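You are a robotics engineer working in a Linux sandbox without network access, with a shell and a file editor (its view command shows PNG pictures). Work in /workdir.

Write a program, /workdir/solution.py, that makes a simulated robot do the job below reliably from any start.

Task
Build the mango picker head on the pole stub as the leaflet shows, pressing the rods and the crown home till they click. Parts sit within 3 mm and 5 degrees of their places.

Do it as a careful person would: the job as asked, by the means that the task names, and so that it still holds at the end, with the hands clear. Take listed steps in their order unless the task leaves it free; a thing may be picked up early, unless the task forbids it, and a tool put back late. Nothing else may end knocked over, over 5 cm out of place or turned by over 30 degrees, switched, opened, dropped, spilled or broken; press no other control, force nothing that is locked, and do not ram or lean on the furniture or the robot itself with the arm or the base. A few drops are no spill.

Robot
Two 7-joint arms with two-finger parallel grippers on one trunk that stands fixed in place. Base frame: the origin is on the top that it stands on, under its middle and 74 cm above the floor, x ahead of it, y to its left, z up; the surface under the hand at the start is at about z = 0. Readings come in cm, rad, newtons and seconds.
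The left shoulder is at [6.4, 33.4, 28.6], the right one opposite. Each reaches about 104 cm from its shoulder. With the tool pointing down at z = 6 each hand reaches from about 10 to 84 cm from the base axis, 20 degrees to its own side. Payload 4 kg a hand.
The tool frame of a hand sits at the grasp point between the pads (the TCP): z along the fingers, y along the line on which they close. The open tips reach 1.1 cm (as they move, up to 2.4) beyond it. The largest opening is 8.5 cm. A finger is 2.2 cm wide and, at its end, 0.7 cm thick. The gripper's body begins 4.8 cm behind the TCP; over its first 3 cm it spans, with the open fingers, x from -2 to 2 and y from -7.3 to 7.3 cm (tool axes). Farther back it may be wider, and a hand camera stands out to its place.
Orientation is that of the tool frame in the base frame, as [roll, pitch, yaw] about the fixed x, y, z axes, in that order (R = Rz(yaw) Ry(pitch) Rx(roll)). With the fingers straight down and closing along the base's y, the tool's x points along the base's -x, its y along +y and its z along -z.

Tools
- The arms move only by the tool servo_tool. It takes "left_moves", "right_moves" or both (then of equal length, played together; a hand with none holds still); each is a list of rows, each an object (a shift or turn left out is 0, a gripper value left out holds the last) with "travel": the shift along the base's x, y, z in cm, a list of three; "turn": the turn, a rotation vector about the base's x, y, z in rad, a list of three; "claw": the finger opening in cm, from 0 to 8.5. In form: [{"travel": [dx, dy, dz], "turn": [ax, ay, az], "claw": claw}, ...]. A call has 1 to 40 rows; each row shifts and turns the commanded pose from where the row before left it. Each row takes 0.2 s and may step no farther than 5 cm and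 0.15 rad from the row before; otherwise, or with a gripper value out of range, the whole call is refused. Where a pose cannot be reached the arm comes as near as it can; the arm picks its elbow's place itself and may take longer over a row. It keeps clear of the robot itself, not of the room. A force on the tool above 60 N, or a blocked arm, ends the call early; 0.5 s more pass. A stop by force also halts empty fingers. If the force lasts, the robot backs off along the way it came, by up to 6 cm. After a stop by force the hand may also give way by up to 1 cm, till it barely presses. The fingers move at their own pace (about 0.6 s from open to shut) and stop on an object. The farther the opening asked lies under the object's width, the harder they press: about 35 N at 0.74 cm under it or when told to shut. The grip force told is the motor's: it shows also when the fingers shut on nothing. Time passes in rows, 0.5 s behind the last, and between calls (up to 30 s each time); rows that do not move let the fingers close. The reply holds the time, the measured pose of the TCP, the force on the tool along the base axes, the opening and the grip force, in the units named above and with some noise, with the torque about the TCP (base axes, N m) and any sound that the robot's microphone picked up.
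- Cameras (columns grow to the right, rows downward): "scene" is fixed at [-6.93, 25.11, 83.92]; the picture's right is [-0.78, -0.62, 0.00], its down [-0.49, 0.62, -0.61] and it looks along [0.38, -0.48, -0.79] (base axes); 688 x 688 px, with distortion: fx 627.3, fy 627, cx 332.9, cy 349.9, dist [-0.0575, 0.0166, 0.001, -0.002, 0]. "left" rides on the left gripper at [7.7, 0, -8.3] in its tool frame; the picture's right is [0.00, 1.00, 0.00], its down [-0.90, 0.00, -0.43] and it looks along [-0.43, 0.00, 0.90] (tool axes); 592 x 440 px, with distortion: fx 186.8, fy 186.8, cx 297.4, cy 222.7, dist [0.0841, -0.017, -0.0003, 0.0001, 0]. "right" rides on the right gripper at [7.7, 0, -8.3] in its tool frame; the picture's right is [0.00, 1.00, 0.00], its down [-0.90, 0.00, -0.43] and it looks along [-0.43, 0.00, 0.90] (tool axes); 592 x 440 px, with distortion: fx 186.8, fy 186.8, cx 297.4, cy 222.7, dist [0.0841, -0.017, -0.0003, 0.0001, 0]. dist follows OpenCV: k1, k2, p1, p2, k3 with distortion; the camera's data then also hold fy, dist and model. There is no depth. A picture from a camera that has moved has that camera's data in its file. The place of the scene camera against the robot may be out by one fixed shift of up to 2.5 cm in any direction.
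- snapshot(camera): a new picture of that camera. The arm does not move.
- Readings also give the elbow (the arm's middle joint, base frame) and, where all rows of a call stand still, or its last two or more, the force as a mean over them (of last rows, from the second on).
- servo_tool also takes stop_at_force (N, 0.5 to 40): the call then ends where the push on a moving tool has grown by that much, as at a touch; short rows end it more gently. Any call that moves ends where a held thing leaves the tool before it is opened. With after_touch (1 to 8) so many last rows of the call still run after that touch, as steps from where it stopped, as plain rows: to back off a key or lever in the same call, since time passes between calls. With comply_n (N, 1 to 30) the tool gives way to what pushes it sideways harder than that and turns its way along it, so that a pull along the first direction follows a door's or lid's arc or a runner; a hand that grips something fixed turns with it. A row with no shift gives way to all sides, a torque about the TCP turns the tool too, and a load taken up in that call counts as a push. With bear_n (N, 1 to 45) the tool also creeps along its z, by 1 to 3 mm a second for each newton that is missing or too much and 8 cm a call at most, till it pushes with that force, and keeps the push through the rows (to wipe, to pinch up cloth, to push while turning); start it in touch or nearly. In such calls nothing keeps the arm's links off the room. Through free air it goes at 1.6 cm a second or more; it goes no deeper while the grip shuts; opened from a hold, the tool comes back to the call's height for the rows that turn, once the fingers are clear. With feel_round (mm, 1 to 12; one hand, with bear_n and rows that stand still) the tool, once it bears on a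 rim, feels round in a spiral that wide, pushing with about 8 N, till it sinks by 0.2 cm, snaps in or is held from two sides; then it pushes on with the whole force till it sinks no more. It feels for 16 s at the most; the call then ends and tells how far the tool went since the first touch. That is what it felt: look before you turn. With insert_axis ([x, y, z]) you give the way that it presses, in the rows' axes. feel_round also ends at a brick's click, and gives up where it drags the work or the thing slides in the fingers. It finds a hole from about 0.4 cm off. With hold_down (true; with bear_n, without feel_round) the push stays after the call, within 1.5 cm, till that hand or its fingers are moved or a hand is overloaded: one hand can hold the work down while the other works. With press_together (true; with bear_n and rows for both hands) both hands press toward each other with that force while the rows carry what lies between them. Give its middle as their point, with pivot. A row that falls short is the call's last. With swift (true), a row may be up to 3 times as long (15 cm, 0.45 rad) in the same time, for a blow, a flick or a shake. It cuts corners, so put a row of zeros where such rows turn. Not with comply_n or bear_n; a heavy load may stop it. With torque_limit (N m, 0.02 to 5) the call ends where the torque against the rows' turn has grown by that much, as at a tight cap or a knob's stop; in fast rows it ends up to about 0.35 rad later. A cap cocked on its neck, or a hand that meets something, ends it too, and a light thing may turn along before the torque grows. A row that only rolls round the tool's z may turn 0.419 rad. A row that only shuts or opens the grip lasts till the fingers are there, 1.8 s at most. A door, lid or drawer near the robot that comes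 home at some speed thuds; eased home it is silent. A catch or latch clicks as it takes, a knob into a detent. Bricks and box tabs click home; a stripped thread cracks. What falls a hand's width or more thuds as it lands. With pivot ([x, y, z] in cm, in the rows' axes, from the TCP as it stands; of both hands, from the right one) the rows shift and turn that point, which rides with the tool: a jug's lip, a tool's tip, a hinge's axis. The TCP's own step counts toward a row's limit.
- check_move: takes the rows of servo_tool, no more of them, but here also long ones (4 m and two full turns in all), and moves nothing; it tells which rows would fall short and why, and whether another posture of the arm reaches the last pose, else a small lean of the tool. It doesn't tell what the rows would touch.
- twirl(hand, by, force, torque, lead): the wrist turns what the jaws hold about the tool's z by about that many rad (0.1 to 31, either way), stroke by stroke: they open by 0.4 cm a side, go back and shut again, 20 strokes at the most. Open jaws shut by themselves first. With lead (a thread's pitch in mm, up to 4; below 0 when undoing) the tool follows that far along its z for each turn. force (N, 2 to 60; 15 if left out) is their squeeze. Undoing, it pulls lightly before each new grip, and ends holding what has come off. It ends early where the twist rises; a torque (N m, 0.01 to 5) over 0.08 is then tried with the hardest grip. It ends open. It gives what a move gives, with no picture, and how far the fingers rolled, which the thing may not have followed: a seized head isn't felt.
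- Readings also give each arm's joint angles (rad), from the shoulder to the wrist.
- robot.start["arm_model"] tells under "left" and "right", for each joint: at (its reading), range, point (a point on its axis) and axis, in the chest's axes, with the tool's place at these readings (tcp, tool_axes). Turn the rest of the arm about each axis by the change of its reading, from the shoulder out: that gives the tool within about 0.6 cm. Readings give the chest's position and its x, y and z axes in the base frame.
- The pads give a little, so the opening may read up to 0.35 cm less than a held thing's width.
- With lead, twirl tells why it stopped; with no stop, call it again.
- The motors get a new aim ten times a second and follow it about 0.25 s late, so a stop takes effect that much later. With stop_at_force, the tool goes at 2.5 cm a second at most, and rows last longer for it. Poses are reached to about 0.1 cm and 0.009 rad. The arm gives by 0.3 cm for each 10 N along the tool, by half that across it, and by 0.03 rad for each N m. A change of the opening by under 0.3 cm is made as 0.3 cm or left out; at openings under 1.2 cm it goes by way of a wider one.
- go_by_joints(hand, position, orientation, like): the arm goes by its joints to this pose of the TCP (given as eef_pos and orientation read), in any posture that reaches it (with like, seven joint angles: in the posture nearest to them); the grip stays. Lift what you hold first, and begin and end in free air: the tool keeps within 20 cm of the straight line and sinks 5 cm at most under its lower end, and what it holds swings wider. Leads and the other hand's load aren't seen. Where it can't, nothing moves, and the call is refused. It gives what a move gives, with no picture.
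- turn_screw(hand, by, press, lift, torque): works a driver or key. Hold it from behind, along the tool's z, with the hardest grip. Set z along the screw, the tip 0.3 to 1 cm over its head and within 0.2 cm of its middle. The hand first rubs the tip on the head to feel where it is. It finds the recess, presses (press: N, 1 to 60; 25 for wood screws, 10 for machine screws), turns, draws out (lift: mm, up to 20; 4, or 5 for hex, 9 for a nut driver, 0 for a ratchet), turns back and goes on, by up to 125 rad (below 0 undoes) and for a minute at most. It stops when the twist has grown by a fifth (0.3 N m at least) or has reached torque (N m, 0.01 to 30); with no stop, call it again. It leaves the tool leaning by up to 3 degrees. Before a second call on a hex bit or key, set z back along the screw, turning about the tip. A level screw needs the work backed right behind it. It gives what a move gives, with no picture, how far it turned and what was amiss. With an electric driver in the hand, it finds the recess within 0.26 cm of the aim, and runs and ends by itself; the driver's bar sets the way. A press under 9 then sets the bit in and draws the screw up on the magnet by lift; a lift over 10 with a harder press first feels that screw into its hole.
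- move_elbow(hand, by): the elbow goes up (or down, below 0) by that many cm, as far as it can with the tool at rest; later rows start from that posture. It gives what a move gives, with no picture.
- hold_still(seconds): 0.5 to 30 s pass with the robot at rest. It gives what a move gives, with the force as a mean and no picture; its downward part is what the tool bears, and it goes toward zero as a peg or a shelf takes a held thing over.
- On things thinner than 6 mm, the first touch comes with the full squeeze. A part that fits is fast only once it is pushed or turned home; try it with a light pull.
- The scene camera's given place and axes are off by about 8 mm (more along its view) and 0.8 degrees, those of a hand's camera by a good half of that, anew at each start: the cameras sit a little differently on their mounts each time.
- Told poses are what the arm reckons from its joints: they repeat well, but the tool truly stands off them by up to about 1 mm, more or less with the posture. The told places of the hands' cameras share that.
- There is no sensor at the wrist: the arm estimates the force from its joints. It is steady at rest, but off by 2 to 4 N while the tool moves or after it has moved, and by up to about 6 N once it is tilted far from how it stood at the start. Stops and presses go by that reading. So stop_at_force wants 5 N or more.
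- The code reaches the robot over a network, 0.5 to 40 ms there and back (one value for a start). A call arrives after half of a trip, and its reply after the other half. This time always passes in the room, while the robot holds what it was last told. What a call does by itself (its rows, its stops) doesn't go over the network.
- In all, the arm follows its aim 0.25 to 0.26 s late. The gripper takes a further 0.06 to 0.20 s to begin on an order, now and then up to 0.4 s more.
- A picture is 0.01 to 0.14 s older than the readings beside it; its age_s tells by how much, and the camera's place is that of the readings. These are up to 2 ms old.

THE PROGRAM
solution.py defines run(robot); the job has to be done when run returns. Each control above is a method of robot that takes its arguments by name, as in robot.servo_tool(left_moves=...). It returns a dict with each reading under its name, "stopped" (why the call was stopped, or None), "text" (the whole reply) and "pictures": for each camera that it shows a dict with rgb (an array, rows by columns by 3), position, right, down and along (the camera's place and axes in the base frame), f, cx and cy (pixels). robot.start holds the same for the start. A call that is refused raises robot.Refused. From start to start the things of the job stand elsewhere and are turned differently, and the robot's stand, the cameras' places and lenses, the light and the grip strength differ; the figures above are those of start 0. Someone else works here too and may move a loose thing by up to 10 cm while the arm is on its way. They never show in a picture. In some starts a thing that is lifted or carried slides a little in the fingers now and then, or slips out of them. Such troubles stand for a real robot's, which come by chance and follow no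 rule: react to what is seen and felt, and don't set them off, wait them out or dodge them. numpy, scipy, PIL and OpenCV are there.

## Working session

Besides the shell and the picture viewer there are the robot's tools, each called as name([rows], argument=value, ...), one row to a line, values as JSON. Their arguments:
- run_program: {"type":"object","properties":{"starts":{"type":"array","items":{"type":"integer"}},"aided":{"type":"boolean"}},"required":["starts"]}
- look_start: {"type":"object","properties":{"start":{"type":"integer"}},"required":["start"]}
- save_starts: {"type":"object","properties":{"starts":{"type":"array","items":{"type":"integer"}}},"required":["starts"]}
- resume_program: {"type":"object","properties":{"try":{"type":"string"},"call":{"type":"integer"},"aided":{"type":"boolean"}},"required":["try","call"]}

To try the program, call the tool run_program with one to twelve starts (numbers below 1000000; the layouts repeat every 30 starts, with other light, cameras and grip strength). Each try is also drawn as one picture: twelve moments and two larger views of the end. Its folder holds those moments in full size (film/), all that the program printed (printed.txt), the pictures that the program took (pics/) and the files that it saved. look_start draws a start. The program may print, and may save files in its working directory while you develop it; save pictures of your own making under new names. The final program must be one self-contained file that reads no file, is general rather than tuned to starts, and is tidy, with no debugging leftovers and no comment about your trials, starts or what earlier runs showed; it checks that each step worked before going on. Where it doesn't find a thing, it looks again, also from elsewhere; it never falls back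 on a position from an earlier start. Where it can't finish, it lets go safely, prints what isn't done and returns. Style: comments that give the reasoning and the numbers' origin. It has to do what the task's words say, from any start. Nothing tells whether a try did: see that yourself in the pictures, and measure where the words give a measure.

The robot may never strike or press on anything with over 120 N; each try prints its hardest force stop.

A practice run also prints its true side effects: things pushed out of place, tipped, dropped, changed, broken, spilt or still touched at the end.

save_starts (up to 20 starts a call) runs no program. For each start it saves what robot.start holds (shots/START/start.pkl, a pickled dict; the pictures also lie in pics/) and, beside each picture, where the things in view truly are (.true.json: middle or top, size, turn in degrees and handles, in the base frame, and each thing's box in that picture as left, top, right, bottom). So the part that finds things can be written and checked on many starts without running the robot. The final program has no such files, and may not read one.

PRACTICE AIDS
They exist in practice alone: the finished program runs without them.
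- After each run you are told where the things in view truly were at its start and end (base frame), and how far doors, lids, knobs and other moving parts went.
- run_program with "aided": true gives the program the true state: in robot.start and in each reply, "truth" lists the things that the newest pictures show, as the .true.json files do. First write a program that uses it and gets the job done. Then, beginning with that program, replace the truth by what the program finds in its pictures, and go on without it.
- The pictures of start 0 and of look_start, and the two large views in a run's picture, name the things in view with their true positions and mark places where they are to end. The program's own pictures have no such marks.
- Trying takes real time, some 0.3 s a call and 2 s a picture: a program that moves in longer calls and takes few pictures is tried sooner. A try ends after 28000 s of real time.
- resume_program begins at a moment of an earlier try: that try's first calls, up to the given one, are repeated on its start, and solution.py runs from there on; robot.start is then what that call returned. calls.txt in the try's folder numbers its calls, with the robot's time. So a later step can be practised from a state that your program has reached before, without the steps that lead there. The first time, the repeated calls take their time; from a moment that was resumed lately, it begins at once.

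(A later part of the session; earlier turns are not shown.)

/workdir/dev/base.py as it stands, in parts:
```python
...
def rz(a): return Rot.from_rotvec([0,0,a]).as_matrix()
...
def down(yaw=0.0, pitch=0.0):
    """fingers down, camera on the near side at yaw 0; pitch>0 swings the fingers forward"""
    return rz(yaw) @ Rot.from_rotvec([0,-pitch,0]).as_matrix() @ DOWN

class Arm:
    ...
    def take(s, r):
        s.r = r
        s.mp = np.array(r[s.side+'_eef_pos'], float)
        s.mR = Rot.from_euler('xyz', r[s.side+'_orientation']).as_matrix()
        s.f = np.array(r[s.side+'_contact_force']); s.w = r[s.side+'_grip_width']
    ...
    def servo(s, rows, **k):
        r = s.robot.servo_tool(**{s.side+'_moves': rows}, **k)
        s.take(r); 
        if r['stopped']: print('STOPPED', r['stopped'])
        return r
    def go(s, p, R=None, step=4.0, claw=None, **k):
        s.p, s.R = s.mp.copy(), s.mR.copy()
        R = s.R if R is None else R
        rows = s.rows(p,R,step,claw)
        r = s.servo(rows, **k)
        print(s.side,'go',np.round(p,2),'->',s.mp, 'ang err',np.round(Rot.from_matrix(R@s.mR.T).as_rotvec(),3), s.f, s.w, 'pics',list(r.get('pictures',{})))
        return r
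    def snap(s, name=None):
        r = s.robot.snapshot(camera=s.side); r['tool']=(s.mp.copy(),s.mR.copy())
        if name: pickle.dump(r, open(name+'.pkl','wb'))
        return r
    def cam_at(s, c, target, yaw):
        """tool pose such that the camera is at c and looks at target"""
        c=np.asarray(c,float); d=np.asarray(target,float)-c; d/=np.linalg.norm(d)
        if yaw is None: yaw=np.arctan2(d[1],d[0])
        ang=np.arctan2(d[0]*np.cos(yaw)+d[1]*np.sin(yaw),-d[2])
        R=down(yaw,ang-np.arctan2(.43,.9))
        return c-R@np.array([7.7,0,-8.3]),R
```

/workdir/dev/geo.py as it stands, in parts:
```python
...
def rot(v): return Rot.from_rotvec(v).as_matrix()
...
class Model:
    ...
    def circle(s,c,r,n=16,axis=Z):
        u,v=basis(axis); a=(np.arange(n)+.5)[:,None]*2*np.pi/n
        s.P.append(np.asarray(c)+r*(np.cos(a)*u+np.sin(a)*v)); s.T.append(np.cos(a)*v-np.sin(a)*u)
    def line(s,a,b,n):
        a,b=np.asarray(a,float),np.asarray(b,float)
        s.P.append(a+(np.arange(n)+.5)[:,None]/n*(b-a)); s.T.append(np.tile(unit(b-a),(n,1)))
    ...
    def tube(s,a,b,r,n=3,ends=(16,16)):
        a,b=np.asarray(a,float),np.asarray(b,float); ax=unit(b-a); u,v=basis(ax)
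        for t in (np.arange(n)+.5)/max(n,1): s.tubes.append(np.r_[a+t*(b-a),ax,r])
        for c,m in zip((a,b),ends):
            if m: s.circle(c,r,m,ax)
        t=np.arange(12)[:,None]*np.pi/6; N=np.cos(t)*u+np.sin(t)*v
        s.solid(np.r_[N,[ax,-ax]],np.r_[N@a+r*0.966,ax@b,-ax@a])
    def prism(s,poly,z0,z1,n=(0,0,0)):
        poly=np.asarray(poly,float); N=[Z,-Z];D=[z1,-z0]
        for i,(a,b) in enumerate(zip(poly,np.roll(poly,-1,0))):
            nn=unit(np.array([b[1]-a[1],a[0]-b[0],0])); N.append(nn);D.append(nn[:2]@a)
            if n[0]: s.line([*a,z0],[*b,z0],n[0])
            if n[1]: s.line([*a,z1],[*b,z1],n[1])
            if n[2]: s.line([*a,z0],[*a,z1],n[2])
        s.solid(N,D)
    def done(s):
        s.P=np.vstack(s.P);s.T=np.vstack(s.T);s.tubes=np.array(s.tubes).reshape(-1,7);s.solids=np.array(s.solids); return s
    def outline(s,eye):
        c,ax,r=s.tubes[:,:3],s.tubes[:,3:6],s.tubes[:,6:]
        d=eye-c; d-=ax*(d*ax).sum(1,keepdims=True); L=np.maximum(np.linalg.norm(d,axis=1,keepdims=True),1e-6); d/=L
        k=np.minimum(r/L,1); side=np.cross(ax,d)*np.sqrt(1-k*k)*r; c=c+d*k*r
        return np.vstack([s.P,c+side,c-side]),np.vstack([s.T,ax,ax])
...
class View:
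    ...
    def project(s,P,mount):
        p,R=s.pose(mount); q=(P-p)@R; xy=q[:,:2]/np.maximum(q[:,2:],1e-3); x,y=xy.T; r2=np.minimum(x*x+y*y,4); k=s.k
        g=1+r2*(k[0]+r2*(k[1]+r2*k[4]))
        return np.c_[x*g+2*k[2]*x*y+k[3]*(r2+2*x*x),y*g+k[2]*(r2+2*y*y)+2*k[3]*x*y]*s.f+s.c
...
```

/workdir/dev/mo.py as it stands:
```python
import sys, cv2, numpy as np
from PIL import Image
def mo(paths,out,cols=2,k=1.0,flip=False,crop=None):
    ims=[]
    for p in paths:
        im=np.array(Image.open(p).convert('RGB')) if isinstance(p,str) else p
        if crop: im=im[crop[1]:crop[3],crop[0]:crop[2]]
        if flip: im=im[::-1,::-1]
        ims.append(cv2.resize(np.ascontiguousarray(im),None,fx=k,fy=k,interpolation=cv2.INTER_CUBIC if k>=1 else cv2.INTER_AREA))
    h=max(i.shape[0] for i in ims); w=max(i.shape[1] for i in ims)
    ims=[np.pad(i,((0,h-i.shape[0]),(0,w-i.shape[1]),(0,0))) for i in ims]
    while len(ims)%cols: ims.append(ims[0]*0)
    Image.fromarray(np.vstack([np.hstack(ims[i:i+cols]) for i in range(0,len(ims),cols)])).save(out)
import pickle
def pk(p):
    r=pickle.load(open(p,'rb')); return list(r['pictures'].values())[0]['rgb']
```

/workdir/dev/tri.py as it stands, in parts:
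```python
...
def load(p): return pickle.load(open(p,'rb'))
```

```bash
cd /workdir; grep -v -e "^left_e" -e "^t:" runs/008_start0/printed.txt | cut -c1-150 | head -78
```

```text
GRIP 1.78 34.5 [0.1 0.8 0.9] {}
  CREEP [34.04 -5.15 14.9 ] [-0.6  0.1  1. ] [-0.09, -0.04, 0.07] 1.78 {}
  CREEP [34.01 -5.14 14.68] [-0.2  0.1  1.3] [-0.11, 0.04, 0.08] 1.78 {}
  CREEP [34.02 -5.16 14.52] [-0.7  0.3  2.1] [-0.09, -0.02, 0.05] 1.78 {}
  CREEP [33.95 -5.14 14.44] [-1.9  0.9  4.7] [0.08, 0.1, 0.03] 1.78 {}
  CREEP [33.96 -5.16 14.43] [-2.4  2.   8.5] [0.18, 0.14, 0.02] 1.78 {}
  CREEP [33.98 -5.14 13.79] [-2.5  2.1  2.3] [0.05, -0.01, 0.01] 1.78 {}
  CREEP [33.97 -5.14 13.63] [-3.2  2.7  2.4] [0.08, -0.01, 0.01] 1.78 {}
  CREEP [33.97 -5.13 13.4 ] [-3.1  3.1  2. ] [0.11, 0.03, 0.01] 1.78 {}
  CREEP [33.97 -5.14 13.16] [-2.4  3.4  2.7] [0.06, 0.13, -0.01] 1.78 {}
  CREEP [33.98 -5.12 12.95] [-2.1  2.6  3.1] [0.1, 0.12, -0.01] 1.78 {}
  CREEP [33.96 -5.13 12.71] [-2.3  2.4  1.9] [0.13, 0.05, 0.02] 1.78 {}
  CREEP [33.95 -5.12 12.51] [-2.8  1.6  1.4] [0.27, -0.04, 0.02] 1.78 {}
  CREEP [33.97 -5.14 12.29] [-2.3  3.1  1.9] [0.08, 0.08, 0.02] 1.78 {}
  CREEP [33.96 -5.11 12.06] [-1.9  3.   1.5] [-0.01, 0.13, 0.03] 1.78 {}
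  CREEP [33.95 -5.11 11.91] [-1.4  3.6  3.2] [-0.07, 0.19, 0.03] 1.78 {}
  CREEP [33.96 -5.11 11.91] [-2.2  4.4  6.7] [-0.04, 0.18, 0.03] 1.78 {}
  CREEP [33.96 -5.1  11.9 ] [-3.4  6.4 12.5] [-0.05, 0.22, 0.03] 1.78 {}
  CREEP [33.96 -5.1  11.9 ] [-4.1  7.4 16.5] [-0.03, 0.24, 0.03] 1.78 {}
GRIP 3.18 0.0 [0.1 0.7 1.7] {}
TRUTH [([34.0, -5.0, 8.0], 90.0, 0, [5.0, 11.0])]
GRIP 5.51 11.0 [-1.   0.6  1.4] {}
  CREEP [33.97 -5.22 14.55] [ 1.2 -0.3  2.2] [-0.03, 0.11, -0.06] 5.51 {}
  CREEP [33.96 -5.21 14.31] [-0.9 -0.4  3. ] [-0.06, -0.23, -0.02] 5.51 {}
  CREEP [34.   -5.24 14.03] [-0.9 -0.6  2.1] [0.0, -0.25, -0.05] 5.51 {}
  CREEP [34.01 -5.26 14.03] [-1.4  0.   5.9] [0.07, -0.24, -0.06] 5.51 {}
  CREEP [34.02 -5.26 13.98] [-1.9  1.   9.1] [0.1, -0.23, -0.05] 5.51 {}
  CREEP [34.05 -5.23 13.89] [-1.6  1.5 10.4] [0.14, -0.16, -0.04] 5.55 {}
  CREEP [34.08 -5.17 13.63] [-0.6  1.9 10.1] [0.1, -0.3, -0.05] 5.51 {}
  CREEP [34.13 -5.17 13.46] [-0.6  3.  10.1] [0.06, -0.16, -0.05] 5.51 {}
  CREEP [34.14 -5.16 13.26] [-0.2  2.8 10.2] [0.08, -0.12, -0.06] 5.51 {}
  CREEP [34.16 -5.12 12.97] [-0.1  4.  11.2] [-0.05, -0.04, -0.1] 5.51 {}
  CREEP [34.15 -5.13 12.83] [ 0.8  4.1 10.8] [0.06, -0.01, -0.09] 5.59 {}
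  CREEP [34.15 -5.11 12.72] [0.3 3.9 8.2] [-0.03, 0.05, -0.09] 5.74 {}
  CREEP [34.01 -5.14 12.01] [0.8 1.8 4.7] [-0.02, -0.24, -0.02] 5.74 {}
  CREEP [34.04 -5.15 11.88] [0.4 3.5 7.7] [-0.06, -0.21, 0.0] 5.74 {}
GRIP 7.03 0.0 [-0.2 -0.6  1.6] {}
TRUTH [([34.0, -5.0, 10.6], 137.0, 0, [9.0, 12.1])]
GRIP 0.81 34.6 [0.  1.7 1.7] {}
  CREEP [ 33.97 -10.    21.18] [ 0.7 -1.4  0.7] [0.15, 0.12, -0.1] 0.81 {}
  CREEP [ 33.98 -10.    20.93] [-0.2 -1.5  1.6] [0.16, 0.01, -0.06] 0.81 {}
  CREEP [33.98 -9.99 20.71] [-0.3 -1.5  2. ] [0.16, -0.03, -0.05] 0.81 {}
  CREEP [ 33.98 -10.02  20.53] [0.1 0.1 2.6] [-0.03, 0.07, -0.05] 0.81 {}
  CREEP [33.95 -9.94 20.24] [-0.3  0.2  2.1] [0.1, -0.01, -0.06] 0.81 {}
  CREEP [34.   -9.95 20.08] [-0.3  0.3  2.2] [0.15, -0.01, -0.04] 0.81 {}
  CREEP [34.02 -9.93 20.01] [-0.3  0.6  2.4] [-0.01, -0.03, -0.04] 0.81 {}
  CREEP [34.   -9.93 19.72] [0.  1.4 2.8] [-0.16, 0.07, -0.01] 0.81 {}
  CREEP [33.99 -9.91 19.53] [0.4 1.2 2.5] [-0.12, 0.13, -0.01] 0.81 {}
  CREEP [33.93 -9.96 19.39] [-0.2  1.6  4.8] [-0.08, 0.01, -0.04] 0.81 {}
  CREEP [33.95 -9.99 19.36] [-0.9  2.3  7. ] [-0.05, 0.04, -0.05] 0.81 {}
  CREEP [ 33.94 -10.    19.34] [-1.   2.6  9.8] [0.0, 0.11, -0.05] 0.81 {}
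  CREEP [ 33.96 -10.02  19.33] [-2.   2.7 12.9] [0.0, 0.16, -0.04] 0.81 {}
  CREEP [ 33.97 -10.06  19.32] [-1.8  3.6 14.7] [0.06, 0.16, -0.04] 0.81 {}
  CREEP [ 33.99 -10.06  19.21] [-1.5  3.1 18.5] [0.19, 0.2, -0.07] 0.81 {'heard': 'snap'}
  CREEP [ 33.98 -10.07  19.2 ] [-1.6  3.2 19.7] [0.22, 0.2, -0.06] 0.81 {}
  CREEP [ 34.   -10.1   19.18] [-2.2  3.9 24.3] [0.29, 0.21, -0.02] 0.81 {}
  CREEP [ 34.06 -10.1   19.14] [-2.5  4.  25.1] [0.29, 0.2, -0.04] 0.81 {}
  CREEP [ 34.06 -10.1   18.96] [-1.4  3.2 25.7] [0.45, 0.17, -0.03] 0.81 {}
  CREEP [ 34.12 -10.13  18.78] [-2.3  2.8 25. ] [0.64, 0.1, 0.0] 0.81 {}
GRIP 2.37 0.1 [ 0.6 -1.2  2.4] {}
TRUTH [([34.0, -9.8, 14.5], -76.0, 0, [9.0, 20.0]), ([23.3, -27.5, 6.3], -75.0, 0, [0.8, 11.8]), ([24.6, -32.3, 6.3], -75.0, 0, [0.8, 11.8]), ([27.3, 
GRIP 0.81 34.6 [-0.9  0.1  0.6] {}
  CREEP [38.13 -7.58 21.06] [1.  0.  2.3] [-0.03, 0.26, -0.01] 0.81 {}
  CREEP [38.1  -7.58 20.92] [0.7 0.3 1.9] [-0.07, 0.25, 0.02] 0.81 {}
  CREEP [38.1  -7.56 20.67] [0.6 0.3 2.9] [-0.05, 0.22, 0.01] 0.81 {}
  CREEP [38.1  -7.57 20.54] [1.2 1.  2.8] [-0.13, 0.35, 0.0] 0.81 {}
  CREEP [38.1  -7.57 20.27] [0.3 0.7 3.6] [-0.09, 0.22, -0.05] 0.81 {}
  CREEP [38.08 -7.54 20.07] [0.4 0.9 3.4] [-0.14, 0.22, -0.05] 0.81 {}
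  CREEP [38.05 -7.54 19.87] [-0.2  0.8  3.1] [-0.19, 0.08, -0.02] 0.81 {}
  CREEP [38.06 -7.54 19.7 ] [-1.   1.1  2.7] [-0.13, 0.04, -0.02] 0.81 {}
  CREEP [38.05 -7.55 19.49] [ 0.1 -0.3  3.2] [-0.01, 0.06, 0.0] 0.81 {}
  CREEP [38.05 -7.55 19.42] [-0.3  0.3  5.6] [-0.05, -0.01, 0.01] 0.81 {}
  CREEP [38.07 -7.56 19.4 ] [-0.6  1.   7.9] [-0.02, 0.03, 0.0] 0.81 {}
  CREEP [38.1  -7.57 19.38] [-1.1  1.6 11.2] [0.06, 0.07, 0.0] 0.81 {}
  CREEP [38.14 -7.59 19.37] [-1.6  2.  13.2] [0.12, 0.1, 0.01] 0.81 {}
  CREEP [38.17 -7.61 19.34] [-1.6  2.  16.3] [0.11, 0.08, 0.0] 0.81 {}
  CREEP [38.19 -7.56 19.23] [-2.1  1.5 17.9] [0.26, 0.01, -0.01] 0.81 {'heard': 'snap'}
  CREEP [38.18 -7.59 19.22] [-1.7  2.2 20.9] [0.33, 0.02, -0.02] 0.81 {}
```

```bash
cd /workdir
cat > dev/e5.py <<'E'
def T(r,name):
    return [t for t in r['truth'] if t['name']==name]
def run(robot):
    L=Arm(robot,'left') if 'left_eef_pos' in robot.start else None
    Rr=Arm(robot,'right')
    off=np.array([0,-.15,0]); S=np.array([33.99,-5.15,0])
    def extra(r): return {k:v for k,v in r.items() if not k.startswith(('left_','right_','chest','left j','right j')) and k not in('text','pictures','truth','t','stopped')}
    def fine(p,R,**k):
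        L.go(p,R,**k)
        for i in range(2):
            if np.linalg.norm(L.mp-p)>.06: L.go(p,R)
    def grip(w):
        r=L.servo([{'claw':w}]); print('GRIP',L.w,r['left_finger_force'],L.f,extra(r))
    def creep(n,dz,lim=35):
        for i in range(n):
            r=L.servo([{'travel':[0,0,-dz]}]); print('  CREEP',L.mp,L.f,r['left_torque'],L.w,extra(r))
            if L.f[2]>lim or 'heard' in r: break
    def truth(name,n=None):
        r=L.snap(n); print('TRUTH',[(t['centre'],t['yaw'],t['tilt'],t['foot_top_z']) for t in T(r,name)]); return r
    p,R=Rr.cam_at([40,-30,24],[34,-5,20],None); Rr.go(p,R)
    L.go([20,-4,26],down(),claw=0); L.go(S+Z*26); r=truth('basket rod','rods_over')
    for t in T(r,'basket rod'):
        if t['foot_top_z'][0]>9.05:
            c=np.array(t['centre'])+off; L.go(np.r_[c[:2],23.2])
            r=L.servo([{'travel':[0,0,-.25]}]*8,stop_at_force=25); print(L.mp,L.f,extra(r)); L.go(np.r_[c[:2],24])
    truth('basket rod')
    a=np.radians(87); c=np.array([20.3,-3.8,0])+off; e=lambda a:np.array([np.cos(a),np.sin(a),0])
    L.go(S+Z*28); L.go(c+4.7*e(a)+Z*28,down(a),claw=2.4); L.go(c+4.7*e(a)+Z*12,down(a)); truth('finger crown','crown_hover')
    fine(c+4.7*e(a)+Z*4.7,down(a),stop_at_force=8); grip(0); L.go(c+4.7*e(a)+Z*27); truth('finger crown','crown_held')
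    a=np.radians(90); L.go(S+4.7*e(a)+Z*27,down(a));fine(S+4.7*e(a)+Z*25.3,down(a)); truth('finger crown','crown_over'); Rr.snap('crown_side')
    creep(14,.2,10); truth('finger crown'); Rr.snap('crown_side2'); grip(2.4); L.go(S+4.7*e(a)+Z*32); truth('finger crown')
    L.go(S+Z*32,down(np.pi/3),claw=8.5); grip(8.5); fine(S+Z*23,down(np.pi/3),stop_at_force=8); truth('finger crown','crown_press'); Rr.snap('crown_side3')
    creep(25,.2,40); truth('finger crown'); Rr.snap('crown_side4'); L.go(S+Z*32)
Z=np.array([0,0,1.])
E
cat dev/base.py dev/e5.py | sed "s/        print(s.side,'go'/        0 and print(s.side,'go'/" > solution.py; tail -4 runs/008_start0/calls.txt
```

```text
195 247.4 s servo_tool
196 247.4 s snapshot
197 250.9 s hold_still
198 250.9 s snapshot
```

resume_program(try="008_start0", call=197, aided=true)

```text
start 0: the program ran to its end; ended at 314 s after 67 calls; force stops 1, the hardest at 70 N; side effects: none; picture: runs/009_start0/film.png
truly, at the start (base frame, cm): picker hub middle [48.5, -9.4, 3.0], turned 73.0 degrees; fruit cushion middle [15.4, 9.8, 1.6], turned 128.0 degrees; basket rod middle [22.0, -22.6, 6.3], turned -76.0 degrees; basket rod middle [23.3, -27.4, 6.3], turned -76.0 degrees; basket rod middle [24.5, -32.3, 6.3], turned -76.0 degrees; basket rod middle [27.4, -21.2, 6.3], turned -76.0 degrees; basket rod middle [28.6, -26.0, 6.3], turned -76.0 degrees; basket rod middle [29.9, -30.9, 6.3], turned -76.0 degrees; finger crown middle [20.3, -3.8, 3.5], turned 27.0 degrees; leaflet middle [68.0, -7.1, 13.3], turned -90.0 degrees; rod block middle [26.0, -26.7, 1.7], turned -76.0 degrees
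truly, at the end (base frame, cm): picker hub middle [34.0, -5.0, 8.0], turned 90.0 degrees; fruit cushion middle [34.1, -5.0, 10.6], turned 137.0 degrees; basket rod middle [34.0, -9.8, 14.5], turned -76.0 degrees; basket rod middle [38.2, -7.4, 14.5], turned -75.0 degrees; basket rod middle [38.2, -2.6, 14.5], turned -102.0 degrees; basket rod middle [34.0, -0.2, 14.5], turned -75.0 degrees; basket rod middle [29.9, -2.6, 14.5], turned -78.0 degrees; basket rod middle [29.9, -7.4, 14.5], turned -59.0 degrees; finger crown middle [34.0, -5.0, 22.3], turned 30.0 degrees; rod block middle [25.9, -26.8, 1.7], turned -75.0 degrees; leaflet middle [68.0, -7.1, 13.3], turned -90.0 degrees
02 -0.42 24.79] [-1.   0.1  1.8] [-0.01, -0.07, 0.04] 0.81 {}
  CREEP [34.02 -0.4  24.55] [-0.9  0.6  1.8] [-0.1, -0.03, 0.02] 0.81 {}
  CREEP [34.01 -0.4  24.34] [0.  0.7 1.6] [-0.12, 0.07, 0.03] 0.81 {}
  CREEP [34.01 -0.4  24.1 ] [-0.5  0.6  2.6] [-0.13, 0.01, 0.04] 0.81 {}
  CREEP [33.99 -0.38 23.96] [-1.   0.1  2.1] [-0.04, -0.09, 0.05] 0.81 {}
  CREEP [33.98 -0.38 23.71] [-0.4 -0.4  2. ] [-0.02, 0.02, 0.04] 0.81 {}
  CREEP [34.   -0.39 23.58] [-0.7  0.3  5.1] [-0.08, 0.07, 0.05] 0.81 {}
  CREEP [34.03 -0.45 23.56] [-1.5  0.6  8.6] [-0.06, 0.07, -0.02] 0.81 {}
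  CREEP [34.07 -0.47 23.54] [-1.8  1.2 11.8] [-0.14, 0.06, -0.02] 0.81 {}
TRUTH [([34.1, -5.0, 22.4], 30.0, 1, [18.9, 25.9])]
GRIP 2.37 0.1 [-0.3 -0.4  2.1] {}
TRUTH [([34.0, -5.0, 22.4], 30.0, 0, [18.9, 25.8])]
GRIP 8.51 0.0 [-0.6  0.9  2.1] {}
STOPPED stopped in row 3 (left hand): the force on the tool changed by as much as was asked; the commanded pose now lies on the row's line, as far along as the tool got
STOPPED stopped in row 1 (left hand): the force on the tool passed its limit at 70 N (the readings are from after the stop); the commanded pose is now the measured one
TRUTH [([34.0, -5.0, 22.3], 30.0, 0, [18.8, 25.7])]
  CREEP [33.92 -5.33 26.02] [-1.   1.1  7.5] [0.03, 0.25, -0.14] 8.55 {'stops so far': '1, the hardest at 70 N'}
  CREEP [33.94 -5.43 26.01] [-1.9  1.7 11.5] [0.12, 0.34, -0.14] 8.55 {'stops so far': '1, the hardest at 70 N'}
  CREEP [33.96 -5.4  26.  ] [-2.7  1.9 14.9] [0.14, 0.34, -0.14] 8.55 {'stops so far': '1, the hardest at 70 N'}
  CREEP [33.93 -5.45 25.99] [-2.8  2.1 18.2] [0.23, 0.36, -0.14] 8.58 {'stops so far': '1, the hardest at 70 N'}
  CREEP [33.96 -5.45 25.98] [-3.4  2.4 21.8] [0.26, 0.45, -0.14] 8.58 {'stops so far': '1, the hardest at 70 N'}
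  CREEP [33.98 -5.46 25.98] [-3.8  2.8 25.5] [0.32, 0.53, -0.14] 8.66 {'stops so far': '1, the hardest at 70 N'}
  CREEP [33.95 -5.42 25.97] [-3.8  3.  28.5] [0.33, 0.55, -0.15] 8.66 {'stops so far': '1, the hardest at 70 N'}
  CREEP [33.95 -5.48 25.97] [-4.   3.6 31.6] [0.32, 0.63, -0.15] 8.66 {'stops so far': '1, the hardest at 70 N'}
  CREEP [33.95 -5.46 25.96] [-4.5  4.  34.6] [0.38, 0.65, -0.15] 8.66 {'stops so far': '1, the hardest at 70 N'}
  CREEP [33.95 -5.48 25.96] [-5.2  4.  38.7] [0.48, 0.69, -0.14] 8.7 {'stops so far': '1, the hardest at 70 N'}
  CREEP [33.96 -5.47 25.96] [-5.4  4.5 40.3] [0.48, 0.71, -0.13] 8.7 {'stops so far': '1, the hardest at 70 N'}
TRUTH [([34.1, -5.2, 22.3], 30.0, 1, [18.8, 25.8])]
```

```bash
cd /workdir; head -14 runs/009_start0/printed.txt | cut -c1-330; python -c "
import sys,glob; sys.path.insert(0,'dev')
from mo import *
D='runs/009_start0/'
mo([pk(D+n+'.pkl') for n in 'rods_over crown_hover crown_over crown_side crown_side3 crown_press'.split()],'dev/a.png',3,1.7,True,(110,20,490,370))
"
```

```text
TRUTH [([34.0, -9.8, 14.5], -76.0, 0, [9.0, 20.0]), ([38.2, -7.4, 14.5], -75.0, 0, [9.0, 20.0]), ([38.0, -2.7, 14.6], -97.0, 3, [9.1, 20.2]), ([34.0, -0.2, 14.5], -75.0, 0, [9.0, 20.0]), ([29.7, -2.9, 14.6], -74.0, 4, [9.1, 20.2]), ([29.9, -7.4, 14.6], -80.0, 0, [9.1, 20.1])]
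[38.33 -2.99 22.36] [ 0.6  1.5 20.8] {}
[29.76 -3.17 22.26] [-2.   2.2 20.8] {'heard': 'snap'}
[29.94 -7.9  22.35] [-3.8  0.1 20.8] {}
TRUTH [([34.1, -9.8, 14.5], -75.0, 0, [9.0, 20.0]), ([38.2, -7.3, 14.5], -74.0, 0, [9.0, 20.0]), ([38.2, -2.4, 14.6], -100.0, 2, [9.1, 20.2]), ([33.9, -0.2, 14.5], -75.0, 0, [9.0, 20.0]), ([29.8, -2.6, 14.5], -77.0, 0, [9.0, 20.0]), ([30.0, -7.2, 14.6], -59.0, 3, [9.1, 20.2])]
TRUTH [([20.3, -3.8, 3.5], 27.0, 0, [0.0, 6.9])]
GRIP 0.81 35.1 [-0.3 -0.2  2.4] {}
TRUTH [([20.3, -3.7, 25.8], 27.0, 0, [22.3, 29.3])]
TRUTH [([34.0, -4.9, 24.1], 30.0, 0, [20.6, 27.6])]
  CREEP [34.01 -0.38 25.18] [-1.9 -0.5  1.6] [0.11, -0.23, -0.03] 0.81 {}
  CREEP [34.01 -0.39 24.89] [-1.  -0.3  1.2] [0.05, -0.09, 0.06] 0.81 {}
  CREEP [34.02 -0.42 24.79] [-1.   0.1  1.8] [-0.01, -0.07, 0.04] 0.81 {}
  CREEP [34.02 -0.4  24.55] [-0.9  0.6  1.8] [-0.1, -0.03, 0.02] 0.81 {}
  CREEP [34.01 -0.4  24.34] [0.  0.7 1.6] [-0.12, 0.07, 0.03] 0.81 {}
```

View /workdir/dev/a.png

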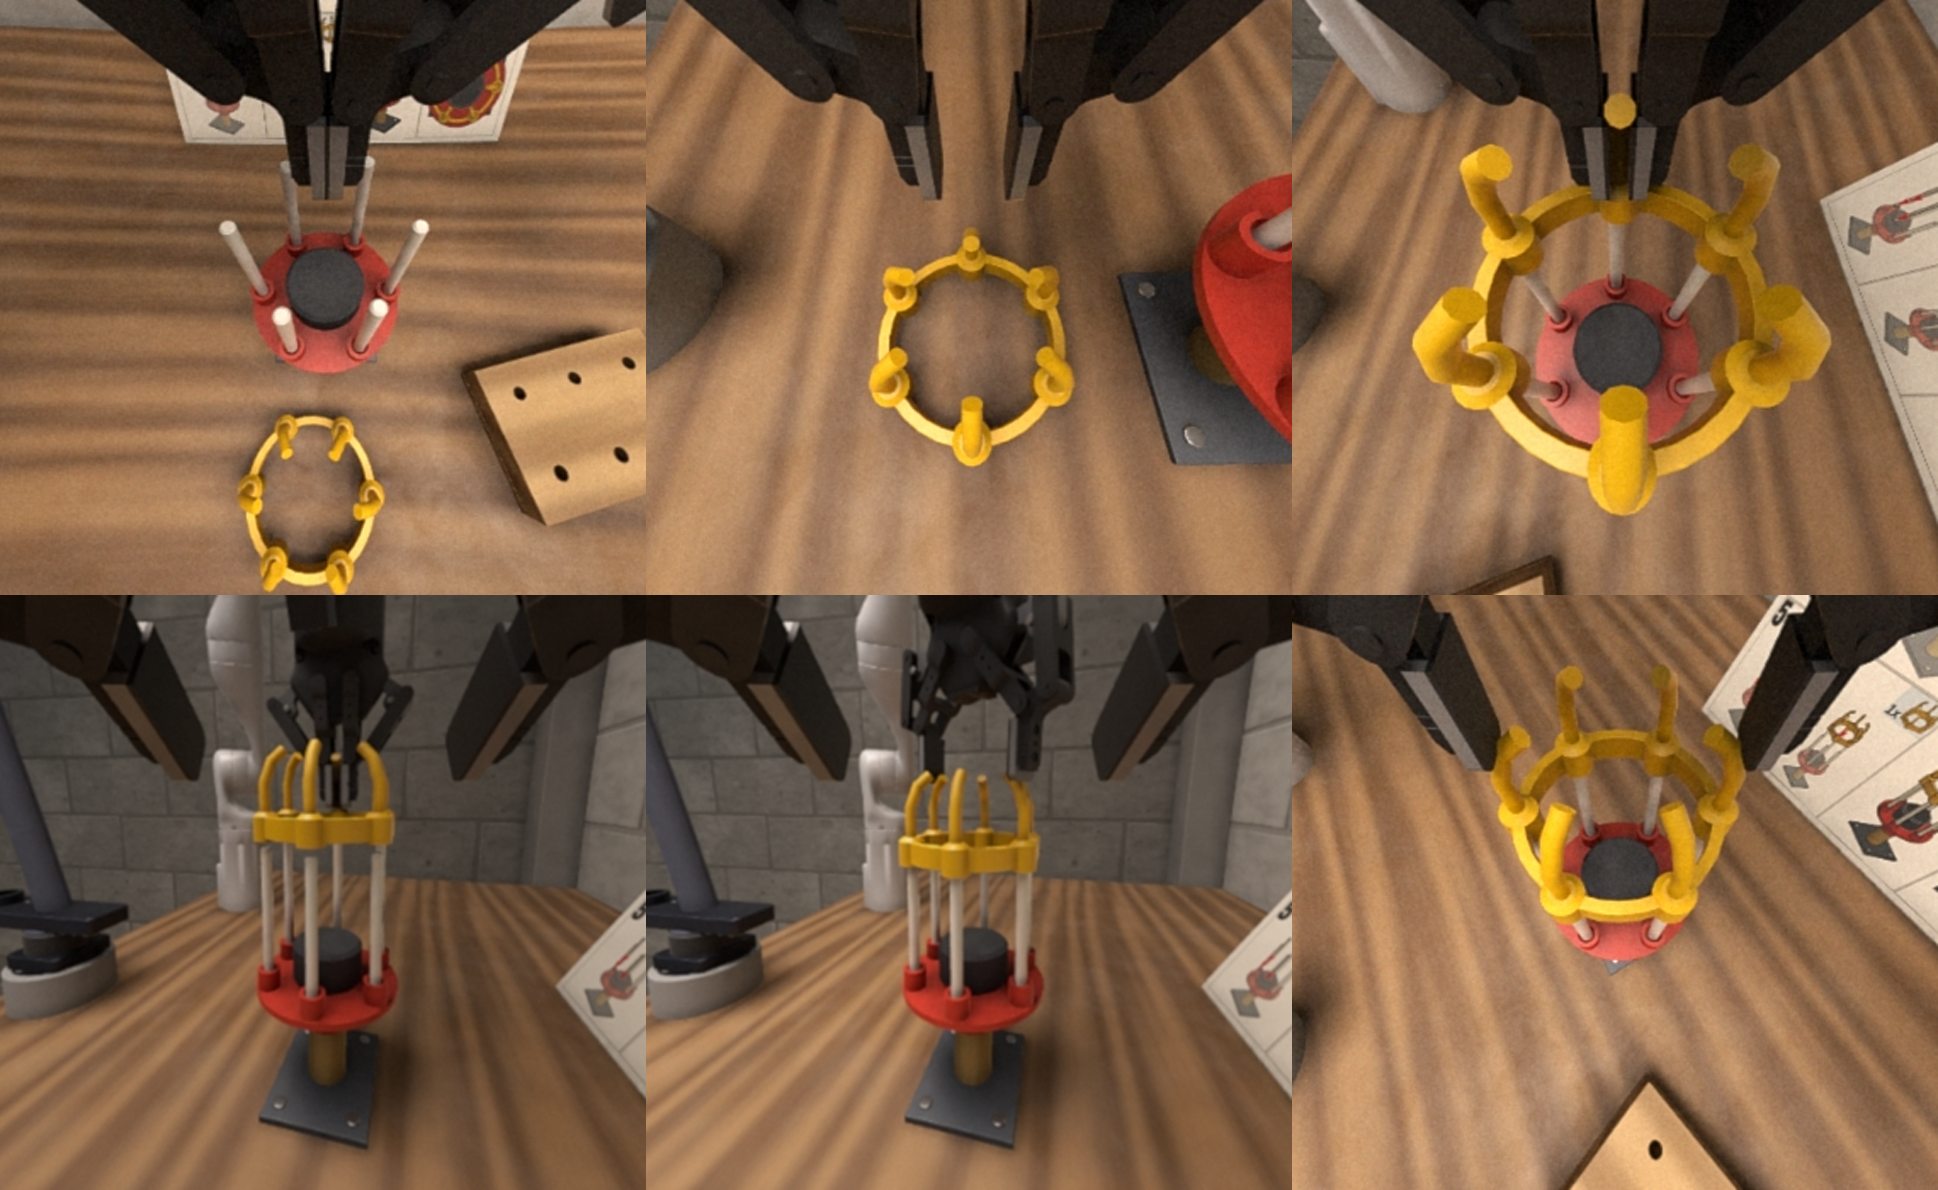

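```bash
cd /workdir
cat > dev/mast.py <<'E'
import sys,pickle,json; sys.path.insert(0,'dev')
from geo import *
from mo import mo
m=Model(); m.tube([0,0,0],[0,0,3.5],5,4,(30,30)); m.prism([(7.5,2.7),(-11,2.7),(-11,-2.7),(7.5,-2.7)],9,11,(12,12,2)); m.tube([0,0,11],[-25,0,70],2,30,(10,10)); m.done()
lf=Model(); 
for a,b in [((-21,-9.65,0),(21,-9.65,0)),((-21,5.65,26.5),(21,5.65,26.5)),((-21,-9.65,0),(-21,5.65,26.5)),((21,-9.65,0),(21,5.65,26.5))]: lf.line(a,b,20)
ims=[]
for s in (4,8,18,24,2,5):
    d=pickle.load(open(f'shots/{s}/start.pkl','rb')); v=View(d['pictures']['scene']); im=v.rgb.copy()
    t=[t for t in json.load(open(f'shots/{s}/pics/000_scene.true.json'))['things'] if t['name']=='leaflet'][0]
    P=np.vstack([m.outline(v.p0)[0],np.vstack(lf.P)@rot(Z*np.radians(t['yaw'])).T+[*t['centre'][:2],0]])
    for a in v.project(P,np.zeros(6)): cv2.circle(im,tuple(int(x) for x in np.clip(a,-1e4,1e4)),1,(0,255,0),-1)
    ims.append(im)
mo(ims,'dev/a.png',3,0.9)
for s in range(30):
    d=pickle.load(open(f'shots/{s}/start.pkl','rb')); print(s,np.round(d['left_joint angles'],1),np.round(d['right_joint angles'],1))
E
python dev/mast.py
```

```text
0 [ 0.8  0.6  0.1  0.8 -0.   1.8  2.4] [ 0.2  0.1  0.7  1.5 -0.1  1.5 -2.6]
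1 [ 0.3  0.4 -0.4  1.4  0.1  1.4  2.5] [ 0.5  0.5  1.1  1.5 -0.4  1.4 -2.6]
2 [ 0.6  0.5 -0.1  1.   0.   1.6  2.5] [-0.3  0.4  0.5  1.4 -0.2  1.3 -2.4]
3 [-0.8  0.5 -1.4  1.5  0.5  1.5  2.5] [ 0.6  0.3 -0.2  1.5  0.1  1.4  2.4]
4 [ 0.1  0.1 -0.2  1.6  0.   1.4  2.8] [ 0.1  0.4 -0.6  1.5  0.2  1.3  2.4]
5 [ 0.6  0.4 -0.1  1.1  0.   1.6  2.5] [-0.7  0.6 -1.4  1.5  0.6  1.6  2.5]
6 [ 0.   0.3 -0.5  1.6  0.1  1.3  2.6] [-0.1  0.3 -0.8  1.5  0.2  1.4  2.5]
7 [ 0.2  0.4 -0.4  1.4  0.1  1.4  2.5] [-0.7  0.5 -1.4  1.5  0.5  1.5  2.5]
8 [-0.1  0.2 -0.6  1.4  0.1  1.5  2.6] [-0.1  0.4 -0.7  1.6  0.2  1.3  2.4]
9 [ 0.5  0.7 -0.2  0.9  0.1  1.6  2.5] [ 2.  -0.7  1.3  1.7  0.7  1.6  2.4]
10 [-0.   0.3 -0.5  1.6  0.1  1.4  2.6] [-0.4  0.3 -1.   1.6  0.3  1.4  2.4]
11 [ 0.9  0.6  0.3  0.8 -0.2  1.7  2.4] [-0.1  0.4  0.7  1.3 -0.3  1.5 -2.4]
12 [ 0.1  0.3 -0.4  1.6  0.1  1.3  2.6] [-0.6  0.4 -1.3  1.6  0.3  1.5  2.4]
13 [ 0.2  0.6 -0.5  1.1  0.3  1.5  2.5] [ 2.1 -0.5  1.3  1.6  0.5  1.6  2.4]
14 [ 0.5  0.4 -0.2  1.1  0.1  1.6  2.5] [ 1.9 -0.6  1.1  1.8  0.5  1.6  2.3]
15 [ 0.2  0.4 -0.5  1.4  0.2  1.4  2.4] [ 0.6  0.5  1.1  1.5 -0.5  1.4 -2.6]
16 [ 0.5  0.4 -0.2  1.1  0.1  1.6  2.5] [-0.8  0.6 -1.4  1.5  0.5  1.6  2.5]
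17 [ 0.2  0.6 -0.5  1.1  0.3  1.5  2.5] [ 2.2 -0.5  1.4  1.7  0.5  1.6  2.3]
18 [ 0.6  0.9 -0.3  0.6  0.2  1.7  2.4] [-0.   0.1  0.6  1.6 -0.1  1.5 -2.6]
19 [-0.7  0.4 -1.2  1.5  0.4  1.5  2.6] [ 0.3  0.4 -0.4  1.4  0.1  1.4  2.5]
20 [-0.1  0.4 -0.8  1.6  0.3  1.3  2.4] [-0.8  0.6 -1.5  1.5  0.6  1.6  2.5]
21 [ 0.6  0.6 -0.2  0.9  0.1  1.7  2.3] [ 0.5  0.3  1.1  1.5 -0.3  1.6 -2.5]
22 [ 0.4  0.2 -0.3  1.5  0.1  1.5  2.4] [ 2.1 -0.5  1.3  1.7  0.5  1.6  2.3]
23 [ 0.6  0.4 -0.1  1.1  0.   1.6  2.5] [ 0.2  0.5  0.9  1.4 -0.4  1.5 -2.4]
24 [ 0.3  0.2 -0.4  1.5  0.1  1.4  2.4] [-0.5  0.5 -1.1  1.4  0.4  1.5  2.6]
25 [ 0.6  0.5 -0.2  0.9  0.1  1.7  2.4] [-0.   0.1  0.5  1.5 -0.1  1.5 -2.6]
26 [ 0.4  0.4 -0.4  1.1  0.1  1.6  2.4] [ 0.6  0.3  1.1  1.6 -0.2  1.4 -2.6]
27 [ 0.3  0.6 -0.4  1.   0.2  1.6  2.5] [ 2.1 -0.7  1.4  1.8  0.7  1.5  2.3]
28 [ 0.7  0.5  0.1  0.9 -0.   1.7  2.4] [-0.2  0.3  0.5  1.5 -0.1  1.4 -2.4]
29 [ 0.2  0.4 -0.5  1.5  0.2  1.3  2.4] [ 0.6  0.5  1.1  1.5 -0.5  1.4 -2.6]
```

View /workdir/dev/a.png

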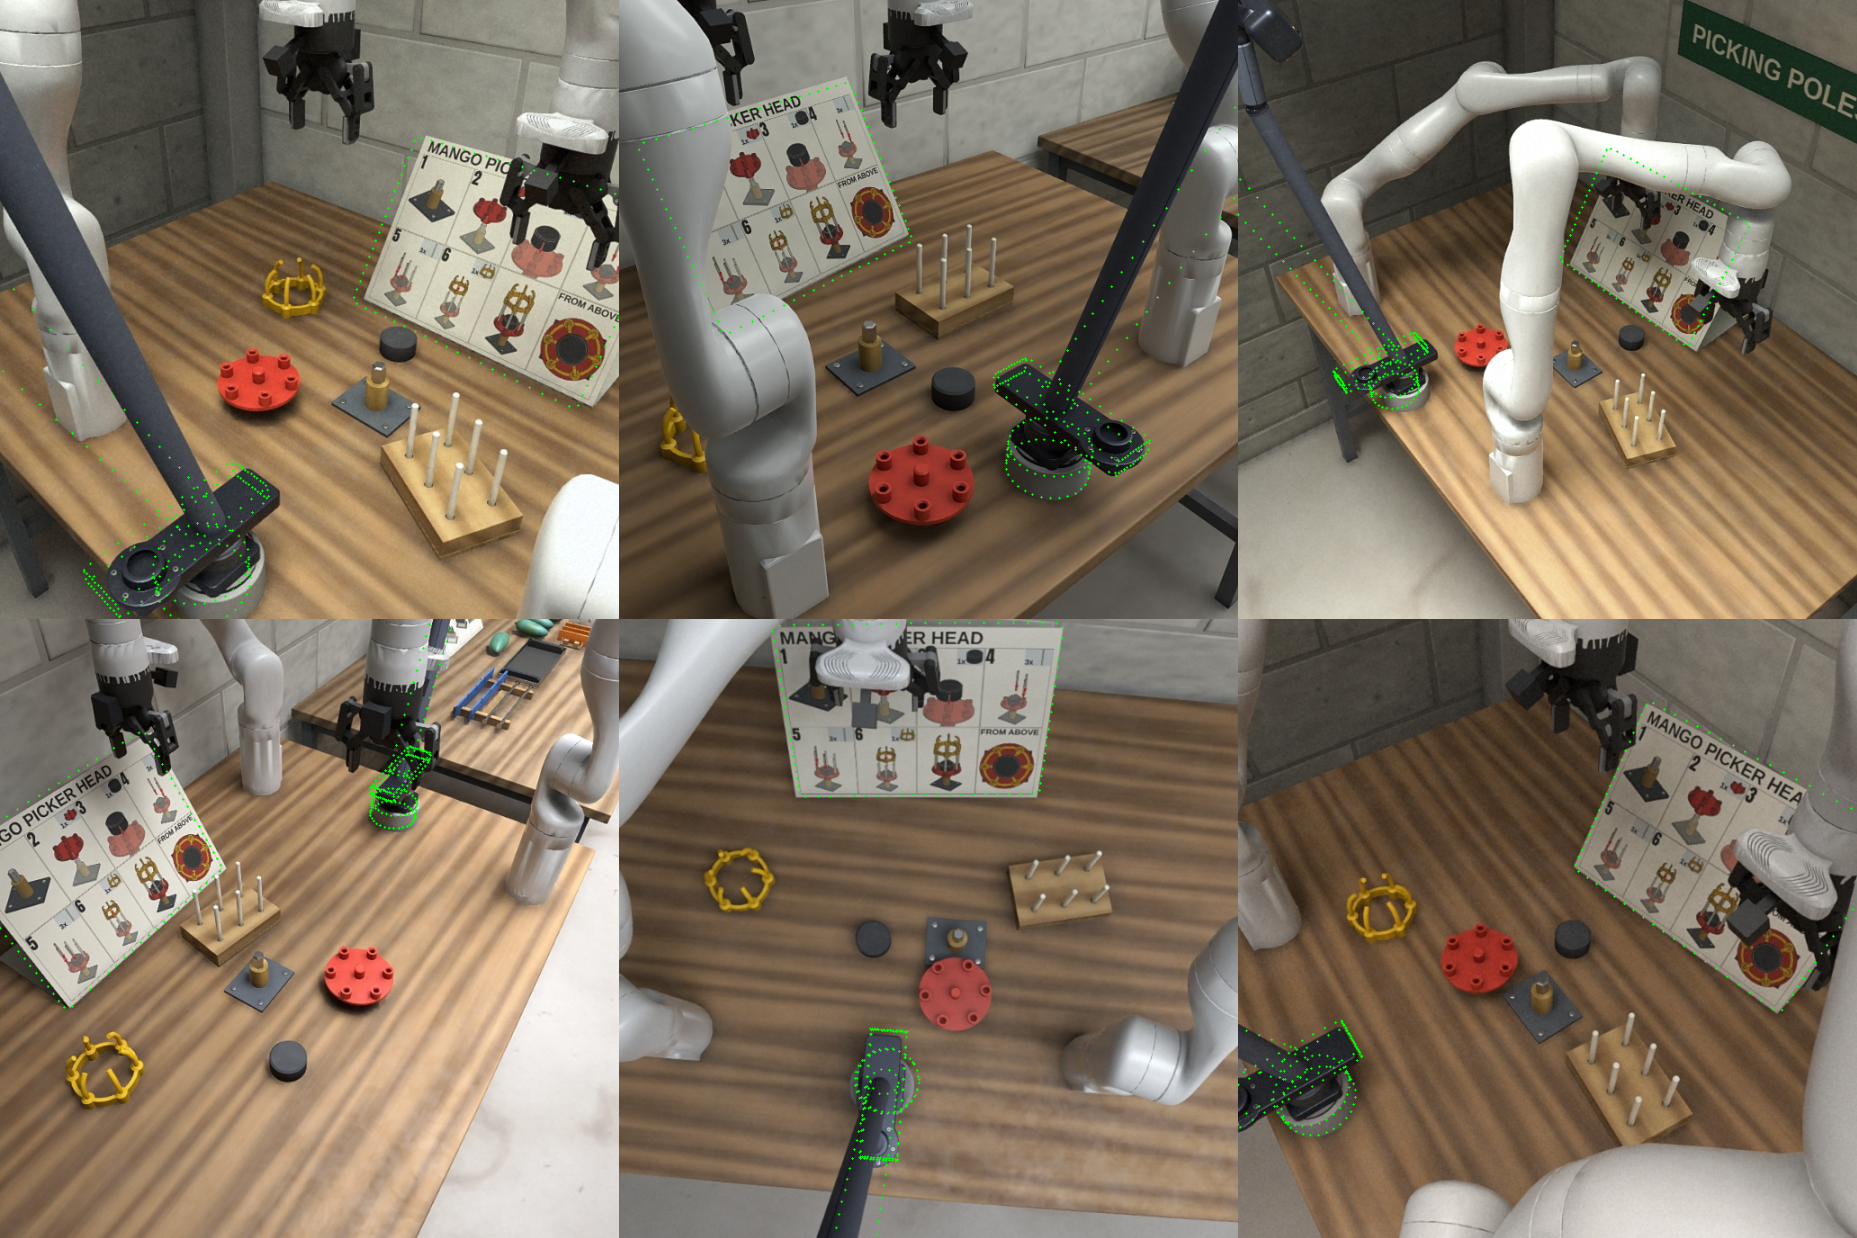

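```bash
cd /workdir
cat > dev/e6.py <<'E'
def posture(side,p,R):
    sg=1 if side=='left' else -1
    S=np.array([6,33*sg,28.55]); d=np.asarray(p)-30.95*R[:,2]-S; L=np.linalg.norm(d); az=np.arctan2(d[1],d[0])
    U,F=42.1,31.45
    q2=np.arccos(d[2]/L)-np.arccos(np.clip((U*U+L*L-F*F)/(2*U*L),-1,1)); q4=np.arccos(np.clip((L*L-U*U-F*F)/(2*U*F),-1,1))
    M=Rot.from_euler('ZY',[az,q2+q4]).as_matrix().T@R@rz(np.pi)
    a,q6,b=Rot.from_matrix(M).as_euler('ZYZ')
    return [-sg*az,q2,0,q4,sg*a,q6,sg*b]
def run(robot):
    L=Arm(robot,'left'); Rr=Arm(robot,'right')
    def jump(A,p,R):
        q=posture(A.side,p,R); t=A.r['t']
        try:
            r=robot.go_by_joints(hand=A.side,position=list(map(float,p)),orientation=Rot.from_matrix(R).as_euler('xyz').tolist(),like=list(map(float,q)))
        except robot.Refused as e:
            print('REFUSED',e); return
        A.take(r); print(A.side,A.mp,np.round(q,2),np.round(r[A.side+'_joint angles'],2),r['stopped'],r['t'])
    for A in (L,Rr):
        if A.mp[2]<38: A.go([A.mp[0],A.mp[1],38])
    Rp=Rot.from_rotvec([0,-1.05,0]).as_matrix()@down(np.pi)
    jump(L,[55,33,75],Rp); jump(Rr,[55,-33,75],Rp)
    pickle.dump(robot.snapshot(camera='scene'),open('scene.pkl','wb'))
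    for i,y in enumerate((22,-2,-24)):
        jump(L,[36,y,40],down(np.pi/2)); L.snap(f'sv{i}')
E
cat dev/base.py dev/e6.py | sed "s/        print(s.side,'go'/        0 and print(s.side,'go'/" > solution.py
```

```text
(no output)
```

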